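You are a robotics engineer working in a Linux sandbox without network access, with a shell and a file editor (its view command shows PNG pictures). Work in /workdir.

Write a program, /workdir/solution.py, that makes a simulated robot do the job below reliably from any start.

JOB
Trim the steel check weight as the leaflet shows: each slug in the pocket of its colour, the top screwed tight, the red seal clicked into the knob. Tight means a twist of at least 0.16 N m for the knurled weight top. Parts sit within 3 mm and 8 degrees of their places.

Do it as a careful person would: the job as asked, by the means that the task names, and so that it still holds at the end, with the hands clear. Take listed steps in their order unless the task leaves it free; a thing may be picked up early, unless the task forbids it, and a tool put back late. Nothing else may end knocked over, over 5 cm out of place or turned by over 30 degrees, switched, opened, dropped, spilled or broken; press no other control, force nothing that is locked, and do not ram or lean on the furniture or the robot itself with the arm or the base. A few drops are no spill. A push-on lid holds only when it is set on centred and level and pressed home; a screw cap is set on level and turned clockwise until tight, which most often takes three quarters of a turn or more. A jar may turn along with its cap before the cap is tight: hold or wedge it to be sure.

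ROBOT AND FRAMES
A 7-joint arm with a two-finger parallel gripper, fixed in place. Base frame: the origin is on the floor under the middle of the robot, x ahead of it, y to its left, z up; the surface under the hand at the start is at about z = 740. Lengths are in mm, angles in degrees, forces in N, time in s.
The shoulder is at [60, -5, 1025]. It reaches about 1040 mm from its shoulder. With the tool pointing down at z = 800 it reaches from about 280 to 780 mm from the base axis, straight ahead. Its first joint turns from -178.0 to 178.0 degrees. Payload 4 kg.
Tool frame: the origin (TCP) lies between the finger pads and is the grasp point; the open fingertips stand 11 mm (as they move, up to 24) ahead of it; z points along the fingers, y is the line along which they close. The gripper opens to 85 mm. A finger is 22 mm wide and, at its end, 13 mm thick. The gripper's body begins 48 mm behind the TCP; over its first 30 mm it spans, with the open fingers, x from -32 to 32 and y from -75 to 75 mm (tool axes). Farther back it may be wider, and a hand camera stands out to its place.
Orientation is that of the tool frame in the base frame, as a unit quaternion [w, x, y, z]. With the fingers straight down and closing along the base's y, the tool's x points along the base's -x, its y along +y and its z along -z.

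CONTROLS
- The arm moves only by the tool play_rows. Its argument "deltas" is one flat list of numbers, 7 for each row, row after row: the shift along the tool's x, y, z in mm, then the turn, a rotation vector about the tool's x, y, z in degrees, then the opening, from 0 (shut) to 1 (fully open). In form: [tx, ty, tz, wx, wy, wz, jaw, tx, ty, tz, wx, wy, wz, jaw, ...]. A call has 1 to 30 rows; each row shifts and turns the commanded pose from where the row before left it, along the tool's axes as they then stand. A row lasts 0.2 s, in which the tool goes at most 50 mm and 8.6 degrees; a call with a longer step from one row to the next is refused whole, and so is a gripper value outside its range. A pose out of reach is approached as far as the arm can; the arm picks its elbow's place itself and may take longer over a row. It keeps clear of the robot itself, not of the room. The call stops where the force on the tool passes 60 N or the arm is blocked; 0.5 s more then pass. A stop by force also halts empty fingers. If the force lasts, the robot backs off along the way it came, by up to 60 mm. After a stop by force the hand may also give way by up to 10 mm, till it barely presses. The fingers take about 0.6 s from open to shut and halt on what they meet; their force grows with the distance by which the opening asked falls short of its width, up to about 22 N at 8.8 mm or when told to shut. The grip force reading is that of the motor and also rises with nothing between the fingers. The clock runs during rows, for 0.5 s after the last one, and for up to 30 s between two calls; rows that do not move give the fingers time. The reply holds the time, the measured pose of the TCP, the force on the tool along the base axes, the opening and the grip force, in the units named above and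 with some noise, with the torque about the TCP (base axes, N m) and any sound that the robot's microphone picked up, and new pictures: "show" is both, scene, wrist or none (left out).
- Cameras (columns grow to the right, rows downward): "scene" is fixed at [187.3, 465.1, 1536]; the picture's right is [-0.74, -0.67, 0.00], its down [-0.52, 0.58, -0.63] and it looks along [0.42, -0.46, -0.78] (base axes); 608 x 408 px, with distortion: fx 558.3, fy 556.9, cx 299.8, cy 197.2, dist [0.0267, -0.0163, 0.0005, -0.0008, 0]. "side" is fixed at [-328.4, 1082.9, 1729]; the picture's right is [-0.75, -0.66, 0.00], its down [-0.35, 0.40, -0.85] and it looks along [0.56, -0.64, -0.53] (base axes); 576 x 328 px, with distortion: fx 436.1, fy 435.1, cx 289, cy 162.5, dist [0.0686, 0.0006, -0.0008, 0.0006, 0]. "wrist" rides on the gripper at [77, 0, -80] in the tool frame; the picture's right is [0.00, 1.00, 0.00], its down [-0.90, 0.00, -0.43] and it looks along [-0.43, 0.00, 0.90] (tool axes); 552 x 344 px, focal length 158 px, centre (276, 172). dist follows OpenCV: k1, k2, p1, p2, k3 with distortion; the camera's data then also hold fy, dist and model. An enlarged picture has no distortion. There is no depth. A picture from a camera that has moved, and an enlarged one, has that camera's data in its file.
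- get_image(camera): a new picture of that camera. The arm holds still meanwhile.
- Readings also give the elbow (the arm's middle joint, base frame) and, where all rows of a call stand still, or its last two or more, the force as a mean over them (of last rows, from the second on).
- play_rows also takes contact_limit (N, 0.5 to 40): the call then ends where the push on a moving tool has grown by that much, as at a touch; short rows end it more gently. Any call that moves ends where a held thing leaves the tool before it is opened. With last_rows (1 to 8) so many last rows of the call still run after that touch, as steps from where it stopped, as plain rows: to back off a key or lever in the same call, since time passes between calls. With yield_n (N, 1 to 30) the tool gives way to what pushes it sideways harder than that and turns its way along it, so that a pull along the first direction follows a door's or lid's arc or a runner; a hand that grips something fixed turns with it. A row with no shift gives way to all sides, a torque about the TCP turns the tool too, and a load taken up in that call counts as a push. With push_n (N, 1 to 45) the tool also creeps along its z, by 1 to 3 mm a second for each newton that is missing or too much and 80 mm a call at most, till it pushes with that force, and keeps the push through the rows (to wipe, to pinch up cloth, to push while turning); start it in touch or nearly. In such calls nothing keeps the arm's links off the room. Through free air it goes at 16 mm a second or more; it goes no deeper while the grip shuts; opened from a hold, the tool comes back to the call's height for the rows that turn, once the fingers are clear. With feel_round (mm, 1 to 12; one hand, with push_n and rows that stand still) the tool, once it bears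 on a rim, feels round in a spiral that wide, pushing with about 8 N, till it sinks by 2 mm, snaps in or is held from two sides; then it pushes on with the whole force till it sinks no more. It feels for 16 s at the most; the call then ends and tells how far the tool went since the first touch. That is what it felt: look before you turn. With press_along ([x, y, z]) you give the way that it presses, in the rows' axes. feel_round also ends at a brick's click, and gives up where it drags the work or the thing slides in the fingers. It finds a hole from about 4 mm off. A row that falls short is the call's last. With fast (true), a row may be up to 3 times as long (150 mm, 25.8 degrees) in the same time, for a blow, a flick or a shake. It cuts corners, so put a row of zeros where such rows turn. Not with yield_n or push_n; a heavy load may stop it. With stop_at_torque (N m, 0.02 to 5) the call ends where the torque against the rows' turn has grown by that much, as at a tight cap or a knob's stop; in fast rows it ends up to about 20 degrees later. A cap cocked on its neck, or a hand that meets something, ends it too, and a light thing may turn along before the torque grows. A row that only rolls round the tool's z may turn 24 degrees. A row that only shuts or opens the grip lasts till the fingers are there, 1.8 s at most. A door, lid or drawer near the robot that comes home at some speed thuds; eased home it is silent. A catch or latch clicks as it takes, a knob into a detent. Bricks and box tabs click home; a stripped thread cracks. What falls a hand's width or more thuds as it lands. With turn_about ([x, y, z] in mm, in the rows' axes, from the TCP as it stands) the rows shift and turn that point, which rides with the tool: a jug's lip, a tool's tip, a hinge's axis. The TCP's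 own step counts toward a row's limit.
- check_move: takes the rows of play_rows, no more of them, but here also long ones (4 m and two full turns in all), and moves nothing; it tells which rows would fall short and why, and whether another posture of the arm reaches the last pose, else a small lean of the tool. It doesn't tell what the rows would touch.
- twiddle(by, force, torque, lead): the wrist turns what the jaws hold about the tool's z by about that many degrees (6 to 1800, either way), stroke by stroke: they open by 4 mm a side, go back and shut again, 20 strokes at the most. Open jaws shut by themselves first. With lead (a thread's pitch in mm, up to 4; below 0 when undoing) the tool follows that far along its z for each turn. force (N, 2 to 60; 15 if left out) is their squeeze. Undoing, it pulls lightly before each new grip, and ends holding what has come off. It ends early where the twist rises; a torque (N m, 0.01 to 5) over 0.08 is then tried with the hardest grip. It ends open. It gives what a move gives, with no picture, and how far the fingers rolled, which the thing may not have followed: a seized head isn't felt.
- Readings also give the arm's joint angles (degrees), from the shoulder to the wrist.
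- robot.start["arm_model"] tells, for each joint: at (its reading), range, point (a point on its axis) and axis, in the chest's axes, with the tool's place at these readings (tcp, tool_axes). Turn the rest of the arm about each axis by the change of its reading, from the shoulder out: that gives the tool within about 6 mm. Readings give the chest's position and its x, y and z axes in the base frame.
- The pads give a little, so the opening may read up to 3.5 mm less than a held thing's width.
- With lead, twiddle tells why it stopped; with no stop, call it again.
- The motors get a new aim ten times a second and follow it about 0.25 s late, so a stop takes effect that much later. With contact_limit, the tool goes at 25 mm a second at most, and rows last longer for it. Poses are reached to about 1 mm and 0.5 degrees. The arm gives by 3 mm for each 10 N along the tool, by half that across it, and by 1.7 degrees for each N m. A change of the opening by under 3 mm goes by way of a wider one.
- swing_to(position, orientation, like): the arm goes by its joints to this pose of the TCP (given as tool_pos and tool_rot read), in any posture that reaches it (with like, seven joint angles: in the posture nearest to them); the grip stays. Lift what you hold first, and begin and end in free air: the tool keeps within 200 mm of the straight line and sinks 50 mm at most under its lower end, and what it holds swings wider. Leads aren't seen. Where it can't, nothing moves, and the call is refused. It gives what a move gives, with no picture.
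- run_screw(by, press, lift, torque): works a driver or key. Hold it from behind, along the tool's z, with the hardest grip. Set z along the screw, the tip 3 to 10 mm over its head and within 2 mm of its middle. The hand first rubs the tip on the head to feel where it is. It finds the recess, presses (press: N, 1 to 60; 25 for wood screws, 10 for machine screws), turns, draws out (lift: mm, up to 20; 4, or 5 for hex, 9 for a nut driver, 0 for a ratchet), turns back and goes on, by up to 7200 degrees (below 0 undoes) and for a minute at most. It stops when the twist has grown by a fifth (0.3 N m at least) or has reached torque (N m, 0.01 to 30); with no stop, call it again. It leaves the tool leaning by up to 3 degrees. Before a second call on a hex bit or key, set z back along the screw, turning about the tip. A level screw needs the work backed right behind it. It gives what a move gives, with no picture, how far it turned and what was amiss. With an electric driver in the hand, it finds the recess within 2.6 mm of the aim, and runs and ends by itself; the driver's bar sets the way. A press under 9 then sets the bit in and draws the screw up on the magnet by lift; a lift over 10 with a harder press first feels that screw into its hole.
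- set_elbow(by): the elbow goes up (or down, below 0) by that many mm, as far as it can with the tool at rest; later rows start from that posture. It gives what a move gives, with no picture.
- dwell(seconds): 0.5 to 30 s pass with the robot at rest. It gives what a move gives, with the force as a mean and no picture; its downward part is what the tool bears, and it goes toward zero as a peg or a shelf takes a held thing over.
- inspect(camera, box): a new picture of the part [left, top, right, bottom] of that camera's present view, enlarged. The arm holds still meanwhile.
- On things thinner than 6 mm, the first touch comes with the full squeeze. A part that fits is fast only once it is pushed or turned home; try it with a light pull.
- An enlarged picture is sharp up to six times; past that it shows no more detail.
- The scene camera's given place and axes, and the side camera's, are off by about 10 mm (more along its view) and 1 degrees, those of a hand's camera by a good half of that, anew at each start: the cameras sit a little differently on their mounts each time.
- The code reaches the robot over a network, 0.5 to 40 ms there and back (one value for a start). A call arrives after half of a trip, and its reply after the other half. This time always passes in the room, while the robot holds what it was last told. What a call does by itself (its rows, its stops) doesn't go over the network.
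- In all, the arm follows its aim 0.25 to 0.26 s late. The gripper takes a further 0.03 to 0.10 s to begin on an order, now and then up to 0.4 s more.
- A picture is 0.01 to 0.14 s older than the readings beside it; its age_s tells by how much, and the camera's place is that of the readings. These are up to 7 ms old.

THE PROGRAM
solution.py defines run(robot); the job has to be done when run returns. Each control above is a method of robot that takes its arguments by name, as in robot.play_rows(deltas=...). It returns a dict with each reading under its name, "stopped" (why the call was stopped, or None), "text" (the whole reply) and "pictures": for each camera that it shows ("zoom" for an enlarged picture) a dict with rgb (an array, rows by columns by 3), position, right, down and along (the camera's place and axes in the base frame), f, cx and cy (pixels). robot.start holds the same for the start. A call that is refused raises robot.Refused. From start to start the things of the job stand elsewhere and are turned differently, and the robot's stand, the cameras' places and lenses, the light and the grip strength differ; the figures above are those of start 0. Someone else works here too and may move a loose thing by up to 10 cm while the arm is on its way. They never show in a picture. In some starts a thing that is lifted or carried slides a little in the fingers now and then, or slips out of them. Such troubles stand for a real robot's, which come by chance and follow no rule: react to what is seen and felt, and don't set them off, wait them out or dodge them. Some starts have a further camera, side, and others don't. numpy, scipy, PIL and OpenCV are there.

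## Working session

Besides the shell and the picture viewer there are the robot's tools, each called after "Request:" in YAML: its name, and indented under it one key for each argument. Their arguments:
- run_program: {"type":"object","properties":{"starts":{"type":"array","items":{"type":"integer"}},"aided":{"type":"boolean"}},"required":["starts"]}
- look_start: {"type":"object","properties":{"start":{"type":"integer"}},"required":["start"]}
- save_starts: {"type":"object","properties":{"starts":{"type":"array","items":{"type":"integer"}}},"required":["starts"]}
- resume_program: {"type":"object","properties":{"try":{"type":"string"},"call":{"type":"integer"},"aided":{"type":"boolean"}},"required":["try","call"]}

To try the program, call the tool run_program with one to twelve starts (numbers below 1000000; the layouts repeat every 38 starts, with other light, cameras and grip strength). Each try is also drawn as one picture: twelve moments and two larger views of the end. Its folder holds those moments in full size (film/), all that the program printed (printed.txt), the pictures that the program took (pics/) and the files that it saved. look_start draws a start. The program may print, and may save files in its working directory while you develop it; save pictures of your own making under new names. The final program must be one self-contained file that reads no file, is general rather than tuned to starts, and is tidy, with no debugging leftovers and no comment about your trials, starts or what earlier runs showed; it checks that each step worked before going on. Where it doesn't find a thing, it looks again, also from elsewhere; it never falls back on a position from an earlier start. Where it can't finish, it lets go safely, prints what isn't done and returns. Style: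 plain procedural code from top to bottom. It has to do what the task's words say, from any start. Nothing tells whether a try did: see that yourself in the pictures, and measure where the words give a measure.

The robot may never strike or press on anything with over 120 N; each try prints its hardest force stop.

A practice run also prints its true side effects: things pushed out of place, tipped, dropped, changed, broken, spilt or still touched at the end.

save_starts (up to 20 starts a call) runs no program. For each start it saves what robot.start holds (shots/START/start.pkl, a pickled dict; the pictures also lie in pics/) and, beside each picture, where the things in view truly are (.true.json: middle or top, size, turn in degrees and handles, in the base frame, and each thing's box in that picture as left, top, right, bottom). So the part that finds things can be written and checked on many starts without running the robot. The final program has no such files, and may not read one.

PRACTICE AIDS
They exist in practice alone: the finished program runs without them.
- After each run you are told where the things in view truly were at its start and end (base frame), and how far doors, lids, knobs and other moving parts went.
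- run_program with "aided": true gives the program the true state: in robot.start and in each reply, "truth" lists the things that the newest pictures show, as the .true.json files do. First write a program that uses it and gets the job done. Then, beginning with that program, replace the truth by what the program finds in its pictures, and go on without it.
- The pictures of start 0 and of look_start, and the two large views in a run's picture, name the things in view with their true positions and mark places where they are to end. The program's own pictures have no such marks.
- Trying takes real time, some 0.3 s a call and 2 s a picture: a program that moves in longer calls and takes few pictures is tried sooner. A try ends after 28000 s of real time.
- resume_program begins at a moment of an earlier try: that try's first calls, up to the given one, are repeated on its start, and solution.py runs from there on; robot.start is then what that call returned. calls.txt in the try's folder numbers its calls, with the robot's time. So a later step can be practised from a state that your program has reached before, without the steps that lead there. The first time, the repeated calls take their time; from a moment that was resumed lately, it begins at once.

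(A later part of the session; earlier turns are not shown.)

View /workdir/runs/041_start1007/film.png

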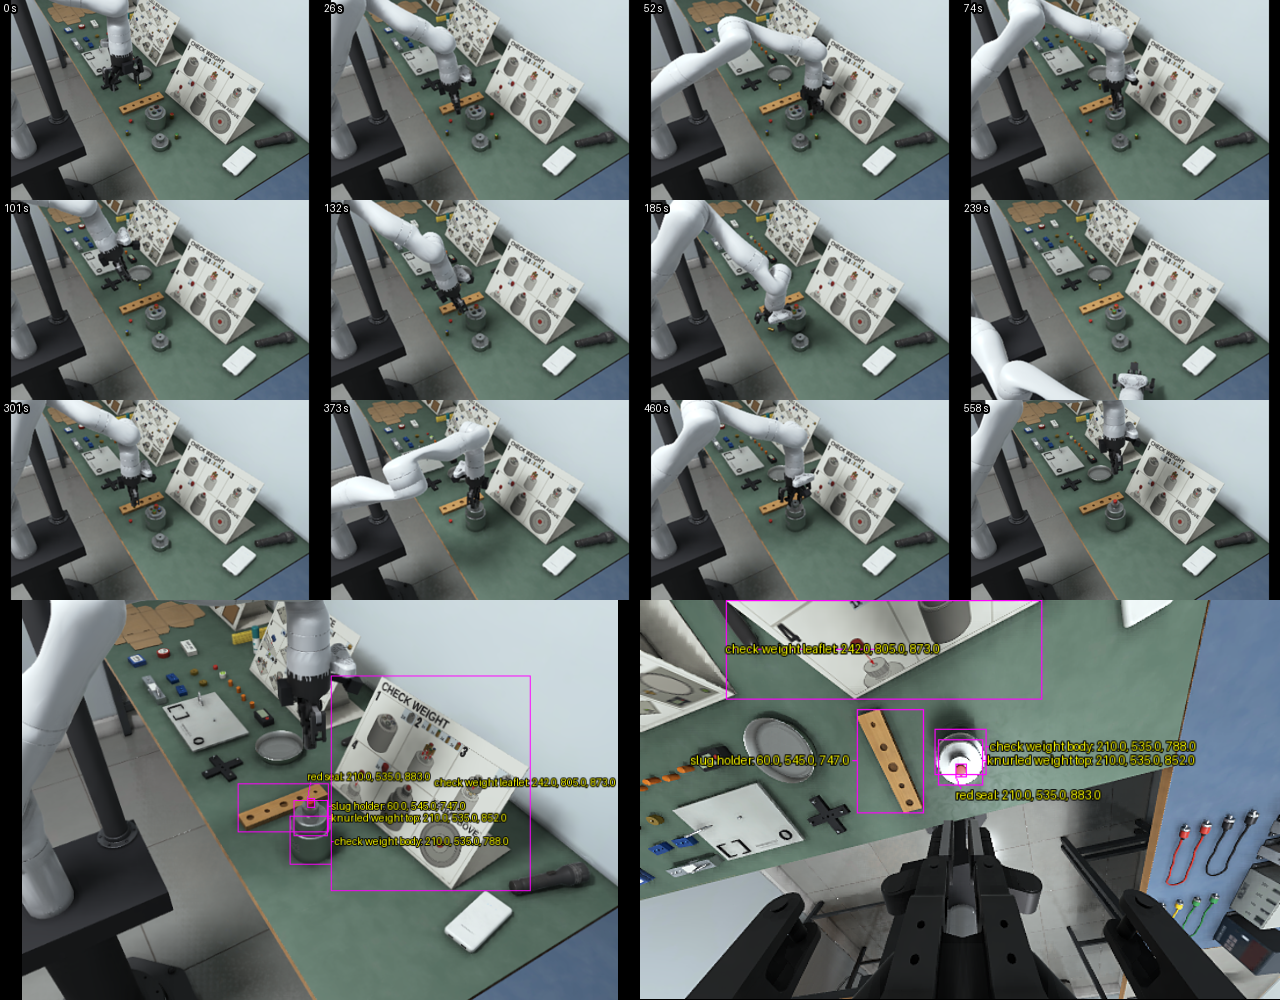

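Request:
run_program:
  starts: [1012,1013,1014,1015,1016,1017,1018,1019,1020,1021,1022,1023]
  aided: false

```text
start 1012: the program ran to its end; ended at 366 s after 284 calls; force stops 0; side effects: none; picture: runs/042_start1012/film.png
truly, at the start (base frame, mm): red tipped slug middle [535.0, 225.0, 754.0], turned -9.0 degrees; blue tipped slug middle [397.0, 372.0, 754.0], turned 17.0 degrees; green tipped slug middle [438.0, 97.0, 754.0], turned 60.0 degrees; yellow tipped slug middle [488.0, 244.0, 754.0], turned -129.0 degrees; knurled weight top middle [497.0, 13.0, 768.0], turned -154.0 degrees; red seal middle [510.0, -61.0, 748.0], turned 105.0 degrees; power bank middle [725.0, -200.0, 748.0], turned -78.0 degrees; red plug middle [165.0, -370.0, 747.0], turned 90.0 degrees
truly, at the end (base frame, mm): red tipped slug middle [548.0, 153.0, 834.0], turned -81.0 degrees; blue tipped slug middle [547.0, 128.0, 834.0], turned -12.0 degrees; green tipped slug middle [522.0, 128.0, 834.0], turned 60.0 degrees; yellow tipped slug middle [522.0, 153.0, 834.0], turned 154.0 degrees; knurled weight top middle [535.0, 140.0, 852.0], turned -137.0 degrees; red seal middle [535.0, 140.0, 883.0], turned 136.0 degrees; check weight body middle [535.0, 140.0, 788.0], turned -90.0 degrees; check weight leaflet middle [777.0, 81.0, 873.0], turned -89.0 degrees; slug holder middle [545.0, 290.0, 747.0], turned -90.0 degrees
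The top was screwed on by 3.0 turns, to 0.37 N m.
Done: the slugs are in their pockets, the top is tight and the seal has clicked in.

start 1013: the program ran to its end; ended at 426 s after 311 calls; force stops 0; side effects: none; picture: runs/042_start1013/film.png
truly, at the start (base frame, mm): red tipped slug middle [339.0, 579.0, 754.0], turned 83.0 degrees; blue tipped slug middle [258.0, 433.0, 747.0], turned -95.0 degrees; green tipped slug middle [282.0, 396.0, 754.0], turned 9.0 degrees; yellow tipped slug middle [496.0, 478.0, 754.0], turned 27.0 degrees; knurled weight top middle [513.0, 397.0, 768.0], turned -27.0 degrees; red seal middle [118.0, 595.0, 748.0], turned 168.0 degrees; pan carrier middle [-5.0, 425.0, 748.0], turned 5.0 degrees; slug holder middle [212.0, 484.0, 747.0], turned -9.0 degrees; check weight body middle [360.0, 485.0, 788.0], turned 0.0 degrees; round pan middle [5.0, 590.0, 753.0], turned 90.0 degrees
truly, at the end (base frame, mm): red tipped slug middle [347.0, 498.0, 834.0], turned 52.0 degrees; blue tipped slug middle [373.0, 498.0, 834.0], turned 108.0 degrees; green tipped slug middle [372.0, 472.0, 834.0], turned 6.0 degrees; yellow tipped slug middle [347.0, 473.0, 834.0], turned 42.0 degrees; knurled weight top middle [360.0, 485.0, 852.0], turned -14.0 degrees; red seal middle [360.0, 485.0, 882.0], turned 136.0 degrees; check weight body middle [360.0, 485.0, 788.0], turned 0.0 degrees; slug holder middle [212.0, 484.0, 747.0], turned -9.0 degrees; check weight leaflet middle [391.0, 757.0, 873.0], turned -4.0 degrees
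The top was screwed on by 3.0 turns, to 0.34 N m.
Done: the slugs are in their pockets, the top is tight and the seal has clicked in.

start 1014: the program ran to its end; ended at 619 s after 465 calls; force stops 0; side effects: none; picture: runs/042_start1014/film.png
truly, at the start (base frame, mm): red tipped slug middle [582.0, 233.0, 754.0], turned 155.0 degrees; blue tipped slug middle [654.0, 133.0, 754.0], turned -162.0 degrees; green tipped slug middle [601.0, 19.0, 754.0], turned 112.0 degrees; yellow tipped slug middle [471.0, 153.0, 754.0], turned 107.0 degrees; knurled weight top middle [592.0, -127.0, 768.0], turned 163.0 degrees; red seal middle [690.0, 21.0, 748.0], turned 91.0 degrees; check weight body middle [585.0, 140.0, 788.0], turned -90.0 degrees
truly, at the end (base frame, mm): red tipped slug middle [598.0, 153.0, 834.0], turned -116.0 degrees; blue tipped slug middle [598.0, 127.0, 834.0], turned 151.0 degrees; green tipped slug middle [573.0, 128.0, 834.0], turned -153.0 degrees; yellow tipped slug middle [573.0, 153.0, 834.0], turned 112.0 degrees; knurled weight top middle [585.0, 140.0, 852.0], turned -168.0 degrees; red seal middle [585.0, 140.0, 882.0], turned 130.0 degrees; check weight body middle [585.0, 140.0, 788.0], turned -90.0 degrees; slug holder middle [595.0, 290.0, 747.0], turned -90.0 degrees; check weight leaflet middle [851.0, 92.0, 873.0], turned -93.0 degrees
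Trying the red slug again: the red slug has left the fingers
Trying the green slug again: the green slug has left the fingers
Trying the green slug again: the green slug has left the fingers
The top was screwed on by 3.0 turns, to 0.34 N m.
Done: the slugs are in their pockets, the top is tight and the seal has clicked in.

start 1015: the program ran to its end; ended at 565 s after 434 calls; force stops 0; side effects: none; picture: runs/042_start1015/film.png
truly, at the start (base frame, mm): red tipped slug middle [661.0, 164.0, 754.0], turned 36.0 degrees; blue tipped slug middle [510.0, 220.0, 754.0], turned -85.0 degrees; green tipped slug middle [524.0, 350.0, 754.0], turned 73.0 degrees; yellow tipped slug middle [612.0, 184.0, 754.0], turned 30.0 degrees; knurled weight top middle [555.0, -102.0, 768.0], turned -1.0 degrees; red seal middle [528.0, 30.0, 748.0], turned 67.0 degrees; check weight body middle [535.0, 140.0, 788.0], turned -90.0 degrees
truly, at the end (base frame, mm): red tipped slug middle [547.0, 152.0, 834.0], turned 41.0 degrees; green tipped slug middle [522.0, 127.0, 834.0], turned 58.0 degrees; yellow tipped slug middle [523.0, 153.0, 834.0], turned 19.0 degrees; knurled weight top middle [535.0, 140.0, 852.0], turned 26.0 degrees; red seal middle [535.0, 140.0, 883.0], turned 143.0 degrees; check weight body middle [535.0, 140.0, 788.0], turned -90.0 degrees; slug holder middle [545.0, 292.0, 747.0], turned -90.0 degrees; check weight leaflet middle [800.0, 124.0, 873.0], turned -88.0 degrees
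Trying the red slug again: the red slug has left the fingers
Trying the red slug again: the red slug has left the fingers
The top was screwed on by 3.0 turns, to 0.43 N m.
Done: the slugs are in their pockets, the top is tight and the seal has clicked in.

start 1016: the program ran to its end; ended at 463 s after 367 calls; force stops 0; side effects: none; picture: runs/042_start1016/film.png
truly, at the start (base frame, mm): red tipped slug middle [557.0, 131.0, 754.0], turned 105.0 degrees; blue tipped slug middle [605.0, 426.0, 754.0], turned 84.0 degrees; green tipped slug middle [509.0, 268.0, 754.0], turned 63.0 degrees; yellow tipped slug middle [749.0, 196.0, 754.0], turned -156.0 degrees; knurled weight top middle [520.0, 51.0, 768.0], turned -26.0 degrees; red seal middle [620.0, 270.0, 748.0], turned 170.0 degrees; check weight body middle [635.0, 190.0, 788.0], turned -90.0 degrees; power bank middle [825.0, -150.0, 748.0], turned -78.0 degrees
truly, at the end (base frame, mm): red tipped slug middle [648.0, 202.0, 834.0], turned 108.0 degrees; blue tipped slug middle [648.0, 177.0, 834.0], turned 59.0 degrees; green tipped slug middle [623.0, 177.0, 834.0], turned 50.0 degrees; yellow tipped slug middle [623.0, 202.0, 834.0], turned -152.0 degrees; knurled weight top middle [635.0, 190.0, 852.0], turned -38.0 degrees; red seal middle [635.0, 190.0, 882.0], turned 64.0 degrees; check weight body middle [635.0, 190.0, 788.0], turned -90.0 degrees; slug holder middle [645.0, 340.0, 747.0], turned -90.0 degrees; check weight leaflet middle [914.0, 158.0, 873.0], turned -88.0 degrees
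Trying the top again: the top has left the fingers
The top was screwed on by 3.0 turns, to 0.35 N m.
Done: the slugs are in their pockets, the top is tight and the seal has clicked in.

start 1017: the program ran to its end; ended at 456 s after 358 calls; force stops 0; side effects: none; picture: runs/042_start1017/film.png
truly, at the start (base frame, mm): red tipped slug middle [143.0, -581.0, 754.0], turned 114.0 degrees; blue tipped slug middle [-86.0, -687.0, 754.0], turned -138.0 degrees; green tipped slug middle [237.0, -554.0, 754.0], turned 39.0 degrees; yellow tipped slug middle [117.0, -826.0, 754.0], turned 162.0 degrees; knurled weight top middle [0.0, -653.0, 768.0], turned 174.0 degrees; red seal middle [223.0, -707.0, 748.0], turned -123.0 degrees; check weight body middle [140.0, -685.0, 788.0], turned 180.0 degrees; slug holder middle [290.0, -695.0, 747.0], turned 180.0 degrees
truly, at the end (base frame, mm): red tipped slug middle [153.0, -698.0, 834.0], turned 106.0 degrees; blue tipped slug middle [127.0, -697.0, 834.0], turned -115.0 degrees; green tipped slug middle [128.0, -672.0, 834.0], turned 29.0 degrees; yellow tipped slug middle [152.0, -673.0, 834.0], turned 118.0 degrees; knurled weight top middle [140.0, -685.0, 852.0], turned -180.0 degrees; red seal middle [140.0, -685.0, 882.0], turned -56.0 degrees; check weight body middle [140.0, -685.0, 788.0], turned 179.0 degrees; slug holder middle [290.0, -695.0, 747.0], turned 180.0 degrees; check weight leaflet middle [123.0, -970.0, 873.0], turned 178.0 degrees
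The top was screwed on by 3.0 turns, to 0.32 N m.
Done: the slugs are in their pockets, the top is tight and the seal has clicked in.

start 1018: the program ran to its end; ended at 428 s after 337 calls; force stops 0; side effects: none; picture: runs/042_start1018/film.png
truly, at the start (base frame, mm): red tipped slug middle [624.0, 110.0, 754.0], turned 117.0 degrees; blue tipped slug middle [640.0, 228.0, 754.0], turned 66.0 degrees; green tipped slug middle [609.0, 160.0, 754.0], turned -16.0 degrees; yellow tipped slug middle [826.0, 139.0, 754.0], turned -113.0 degrees; knurled weight top middle [762.0, 5.0, 768.0], turned -145.0 degrees; red seal middle [686.0, 278.0, 748.0], turned -139.0 degrees
truly, at the end (base frame, mm): red tipped slug middle [748.0, 203.0, 834.0], turned 117.0 degrees; blue tipped slug middle [747.0, 178.0, 834.0], turned 80.0 degrees; green tipped slug middle [722.0, 177.0, 834.0], turned -16.0 degrees; yellow tipped slug middle [722.0, 202.0, 834.0], turned -54.0 degrees; knurled weight top middle [735.0, 190.0, 852.0], turned -130.0 degrees; red seal middle [735.0, 190.0, 882.0], turned -107.0 degrees; check weight body middle [735.0, 190.0, 788.0], turned -90.0 degrees; slug holder middle [745.0, 340.0, 747.0], turned -90.0 degrees; check weight leaflet middle [1004.0, 151.0, 873.0], turned -92.0 degrees
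The top was screwed on by 3.0 turns, to 0.51 N m.
Done: the slugs are in their pockets, the top is tight and the seal has clicked in.

start 1019: the program ran to its end; ended at 460 s after 337 calls; force stops 0; side effects: none; picture: runs/042_start1019/film.png
truly, at the start (base frame, mm): red tipped slug middle [185.0, 558.0, 754.0], turned -88.0 degrees; blue tipped slug middle [270.0, 473.0, 754.0], turned -117.0 degrees; green tipped slug middle [313.0, 436.0, 754.0], turned 78.0 degrees; yellow tipped slug middle [242.0, 822.0, 754.0], turned 167.0 degrees; knurled weight top middle [435.0, 507.0, 768.0], turned 175.0 degrees; red seal middle [430.0, 640.0, 748.0], turned -80.0 degrees
truly, at the end (base frame, mm): red tipped slug middle [315.0, 601.0, 834.0], turned -116.0 degrees; blue tipped slug middle [332.0, 583.0, 834.0], turned -97.0 degrees; green tipped slug middle [315.0, 565.0, 834.0], turned 84.0 degrees; yellow tipped slug middle [297.0, 583.0, 834.0], turned 93.0 degrees; knurled weight top middle [315.0, 583.0, 852.0], turned -179.0 degrees; red seal middle [314.0, 583.0, 883.0], turned -74.0 degrees; check weight body middle [315.0, 583.0, 788.0], turned -45.0 degrees; slug holder middle [216.0, 696.0, 747.0], turned -45.0 degrees; check weight leaflet middle [516.0, 777.0, 873.0], turned -44.0 degrees
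Trying the red slug again: the red slug has left the fingers
The top was screwed on by 3.0 turns, to 0.34 N m.
Done: the slugs are in their pockets, the top is tight and the seal has clicked in.

start 1020: the program ran to its end; ended at 416 s after 321 calls; force stops 0; side effects: none; picture: runs/042_start1020/film.png
truly, at the start (base frame, mm): red tipped slug middle [699.0, 278.0, 754.0], turned 9.0 degrees; blue tipped slug middle [737.0, 68.0, 754.0], turned -180.0 degrees; green tipped slug middle [581.0, 150.0, 754.0], turned 72.0 degrees; yellow tipped slug middle [583.0, 94.0, 754.0], turned -66.0 degrees; knurled weight top middle [592.0, 17.0, 768.0], turned -18.0 degrees; red seal middle [531.0, 139.0, 748.0], turned 38.0 degrees; red plug middle [315.0, -320.0, 747.0], turned 90.0 degrees
truly, at the end (base frame, mm): red tipped slug middle [698.0, 203.0, 834.0], turned -48.0 degrees; blue tipped slug middle [698.0, 177.0, 834.0], turned -164.0 degrees; green tipped slug middle [672.0, 178.0, 834.0], turned 72.0 degrees; yellow tipped slug middle [673.0, 203.0, 834.0], turned -63.0 degrees; knurled weight top middle [685.0, 190.0, 852.0], turned -2.0 degrees; red seal middle [685.0, 190.0, 882.0], turned 118.0 degrees; check weight body middle [685.0, 190.0, 788.0], turned -90.0 degrees; check weight leaflet middle [929.0, 159.0, 873.0], turned -90.0 degrees; slug holder middle [695.0, 340.0, 747.0], turned -90.0 degrees
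The top was screwed on by 3.0 turns, to 0.52 N m.
Done: the slugs are in their pockets, the top is tight and the seal has clicked in.

start 1021: the program ran to its end; ended at 399 s after 300 calls; force stops 0; side effects: none; picture: runs/042_start1021/film.png
truly, at the start (base frame, mm): red tipped slug middle [336.0, 389.0, 754.0], turned -126.0 degrees; blue tipped slug middle [283.0, 425.0, 754.0], turned 29.0 degrees; green tipped slug middle [341.0, 574.0, 754.0], turned 70.0 degrees; yellow tipped slug middle [410.0, 401.0, 754.0], turned -79.0 degrees; knurled weight top middle [531.0, 428.0, 768.0], turned -83.0 degrees; red seal middle [279.0, 558.0, 748.0], turned 25.0 degrees; check weight body middle [360.0, 485.0, 788.0], turned 0.0 degrees; slug holder middle [210.0, 495.0, 747.0], turned 0.0 degrees; pan carrier middle [-5.0, 425.0, 748.0], turned 5.0 degrees
truly, at the end (base frame, mm): red tipped slug middle [348.0, 498.0, 834.0], turned 11.0 degrees; blue tipped slug middle [373.0, 498.0, 834.0], turned 72.0 degrees; green tipped slug middle [372.0, 473.0, 834.0], turned 36.0 degrees; yellow tipped slug middle [347.0, 473.0, 834.0], turned 24.0 degrees; knurled weight top middle [360.0, 485.0, 852.0], turned -70.0 degrees; red seal middle [360.0, 485.0, 882.0], turned -23.0 degrees; check weight body middle [360.0, 485.0, 788.0], turned 0.0 degrees; slug holder middle [210.0, 495.0, 747.0], turned 0.0 degrees; check weight leaflet middle [342.0, 775.0, 873.0], turned 0.0 degrees
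The top was screwed on by 3.0 turns, to 0.54 N m.
Done: the slugs are in their pockets, the top is tight and the seal has clicked in.

start 1022: the program ran to its end; ended at 709 s after 552 calls; force stops 0; side effects: none; picture: runs/042_start1022/film.png
truly, at the start (base frame, mm): red tipped slug middle [530.0, 104.0, 754.0], turned 130.0 degrees; blue tipped slug middle [560.0, 186.0, 754.0], turned 5.0 degrees; green tipped slug middle [761.0, 190.0, 754.0], turned -96.0 degrees; yellow tipped slug middle [544.0, -68.0, 754.0], turned -153.0 degrees; knurled weight top middle [752.0, 74.0, 768.0], turned -90.0 degrees; red seal middle [629.0, -36.0, 748.0], turned -47.0 degrees; check weight body middle [635.0, 90.0, 788.0], turned -90.0 degrees; slug holder middle [645.0, 240.0, 747.0], turned -90.0 degrees; pan carrier middle [575.0, 455.0, 748.0], turned -85.0 degrees
truly, at the end (base frame, mm): red tipped slug middle [647.0, 103.0, 834.0], turned 124.0 degrees; blue tipped slug middle [647.0, 77.0, 834.0], turned 16.0 degrees; green tipped slug middle [622.0, 78.0, 834.0], turned -122.0 degrees; yellow tipped slug middle [623.0, 102.0, 834.0], turned -127.0 degrees; knurled weight top middle [635.0, 90.0, 852.0], turned -81.0 degrees; red seal middle [635.0, 90.0, 882.0], turned -7.0 degrees; check weight body middle [635.0, 90.0, 788.0], turned -90.0 degrees; slug holder middle [645.0, 243.0, 747.0], turned -89.0 degrees; check weight leaflet middle [920.0, 78.0, 873.0], turned -90.0 degrees
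Trying the green slug again: the green slug has left the fingers
Trying the green slug again: the green slug has left the fingers
Trying the green slug again: the green slug has left the fingers
Trying the green slug again: the green slug has left the fingers
Trying the green slug again: the green slug has left the fingers
Trying the green slug again: the green slug has left the fingers
Trying the green slug again: the green slug has left the fingers
Trying the green slug again: the green slug has left the fingers
The top was screwed on by 3.0 turns, to 0.37 N m.
Done: the slugs are in their pockets, the top is tight and the seal has clicked in.

start 1023: the program ran to its end; ended at 456 s after 350 calls; force stops 0; side effects: none; picture: runs/042_start1023/film.png
truly, at the start (base frame, mm): red tipped slug middle [323.0, 363.0, 754.0], turned 120.0 degrees; blue tipped slug middle [382.0, 208.0, 754.0], turned -139.0 degrees; green tipped slug middle [598.0, 279.0, 754.0], turned 155.0 degrees; yellow tipped slug middle [410.0, 233.0, 754.0], turned -45.0 degrees; knurled weight top middle [614.0, 148.0, 768.0], turned 131.0 degrees; red seal middle [515.0, 348.0, 748.0], turned 157.0 degrees; slug holder middle [428.0, 343.0, 747.0], turned -45.0 degrees; check weight body middle [527.0, 230.0, 788.0], turned -45.0 degrees; pan carrier middle [226.0, 445.0, 748.0], turned -40.0 degrees; round pan middle [350.0, 555.0, 753.0], turned 45.0 degrees
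truly, at the end (base frame, mm): red tipped slug middle [527.0, 248.0, 834.0], turned 88.0 degrees; blue tipped slug middle [545.0, 230.0, 834.0], turned -146.0 degrees; green tipped slug middle [527.0, 212.0, 834.0], turned 169.0 degrees; yellow tipped slug middle [509.0, 230.0, 834.0], turned -53.0 degrees; knurled weight top middle [527.0, 230.0, 852.0], turned 142.0 degrees; red seal middle [527.0, 230.0, 882.0], turned -108.0 degrees; check weight body middle [527.0, 230.0, 788.0], turned -45.0 degrees; slug holder middle [428.0, 343.0, 747.0], turned -45.0 degrees; check weight leaflet middle [738.0, 427.0, 873.0], turned -45.0 degrees
The top was screwed on by 3.0 turns, to 0.43 N m.
Trying the seal again: the fingers shut to 0 mm at the seal
Done: the slugs are in their pockets, the top is tight and the seal has clicked in.
```

```bash
cd /workdir && cat runs/042_start1015/printed.txt; ls runs/042_start1015 runs/042_start1015/film; ls runs/042_start1015/pics | wc -l; head -c 1500 runs/042_start1015/calls.txt; echo; cat runs/042_start1022/printed.txt; wc -l src/*.py
```

```text
Trying the red slug again: the red slug has left the fingers
Trying the red slug again: the red slug has left the fingers
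The top was screwed on by 3.0 turns, to 0.43 N m.
Done: the slugs are in their pockets, the top is tight and the seal has clicked in.
runs/042_start1015:
calls.txt
film
film.png
pics
printed.txt
solution.py

runs/042_start1015/film:
00_0s.png
01_27s.png
02_53s.png
03_82s.png
04_106s.png
05_133s.png
06_183s.png
07_233s.png
08_290s.png
09_386s.png
10_479s.png
11_565s.png
242
1 8.0 s swing_to
2 9.0 s dwell
3 9.0 s inspect
4 9.0 s inspect
5 9.0 s inspect
6 9.0 s inspect
7 9.0 s inspect
8 9.0 s inspect
9 12.5 s play_rows
10 13.4 s play_rows
11 13.4 s inspect
12 15.7 s play_rows
13 16.6 s play_rows
14 16.6 s inspect
15 19.2 s play_rows
16 20.1 s play_rows
17 20.1 s inspect
18 22.5 s play_rows
19 23.4 s play_rows
20 23.4 s inspect
21 27.0 s play_rows
22 27.9 s play_rows
23 27.9 s inspect
24 31.5 s play_rows
25 32.4 s play_rows
26 32.4 s inspect
27 34.8 s play_rows
28 35.7 s play_rows
29 35.7 s inspect
30 38.0 s play_rows
31 39.0 s play_rows
32 39.0 s inspect
33 41.0 s play_rows
34 42.0 s play_rows
35 42.0 s inspect
36 42.0 s inspect
37 42.0 s inspect
38 42.0 s inspect
39 42.0 s inspect
40 42.0 s inspect
41 46.8 s play_rows
42 47.7 s play_rows
43 47.8 s inspect
44 49.3 s play_rows
45 49.3 s inspect
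46 50.9 s play_rows
47 53.2 s play_rows
48 54.7 s play_rows
49 55.8 s play_rows
50 58.9 s play_rows
51 60.4 s dwell
52 61.7 s play_rows
53 63.1 s play_rows
54 64.0 s play_rows
55 64.0 s inspect
56 65.7 s play_rows
57 66.6 s play_rows
58 66.6 s inspect
59 66.7 s inspect
60 66.7 s inspect
61 66.7 s inspect
62 66.7 s inspect
63 66.7 s inspect
64 70.5 s play_rows
65 71.4 s play_rows
66 71.4 s inspect
67 71.4 s inspect
68 71.4 s inspect
69 71.4 s inspect
70 71.5 s inspect
71 71.5 s inspect
72 76.8 s play_rows
73 77.7 s play_rows
74 77.7 s inspect
75 77.7 s inspect
76 77.7 s inspect
77 77.8 s inspect
78 77.8 s inspect
79 77.8 s inspect
80 82.3 s play_rows
81 83.2 
Trying the green slug again: the green slug has left the fingers
Trying the green slug again: the green slug has left the fingers
Trying the green slug again: the green slug has left the fingers
Trying the green slug again: the green slug has left the fingers
Trying the green slug again: the green slug has left the fingers
Trying the green slug again: the green slug has left the fingers
Trying the green slug again: the green slug has left the fingers
Trying the green slug again: the green slug has left the fingers
The top was screwed on by 3.0 turns, to 0.37 N m.
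Done: the slugs are in their pockets, the top is tight and the seal has clicked in.
   82 src/a_head.py
  178 src/b_arm.py
   88 src/c_pics.py
  136 src/d_body.py
  287 src/e_parts.py
  287 src/f_room.py
  512 src/g_job.py
 1570 total
```

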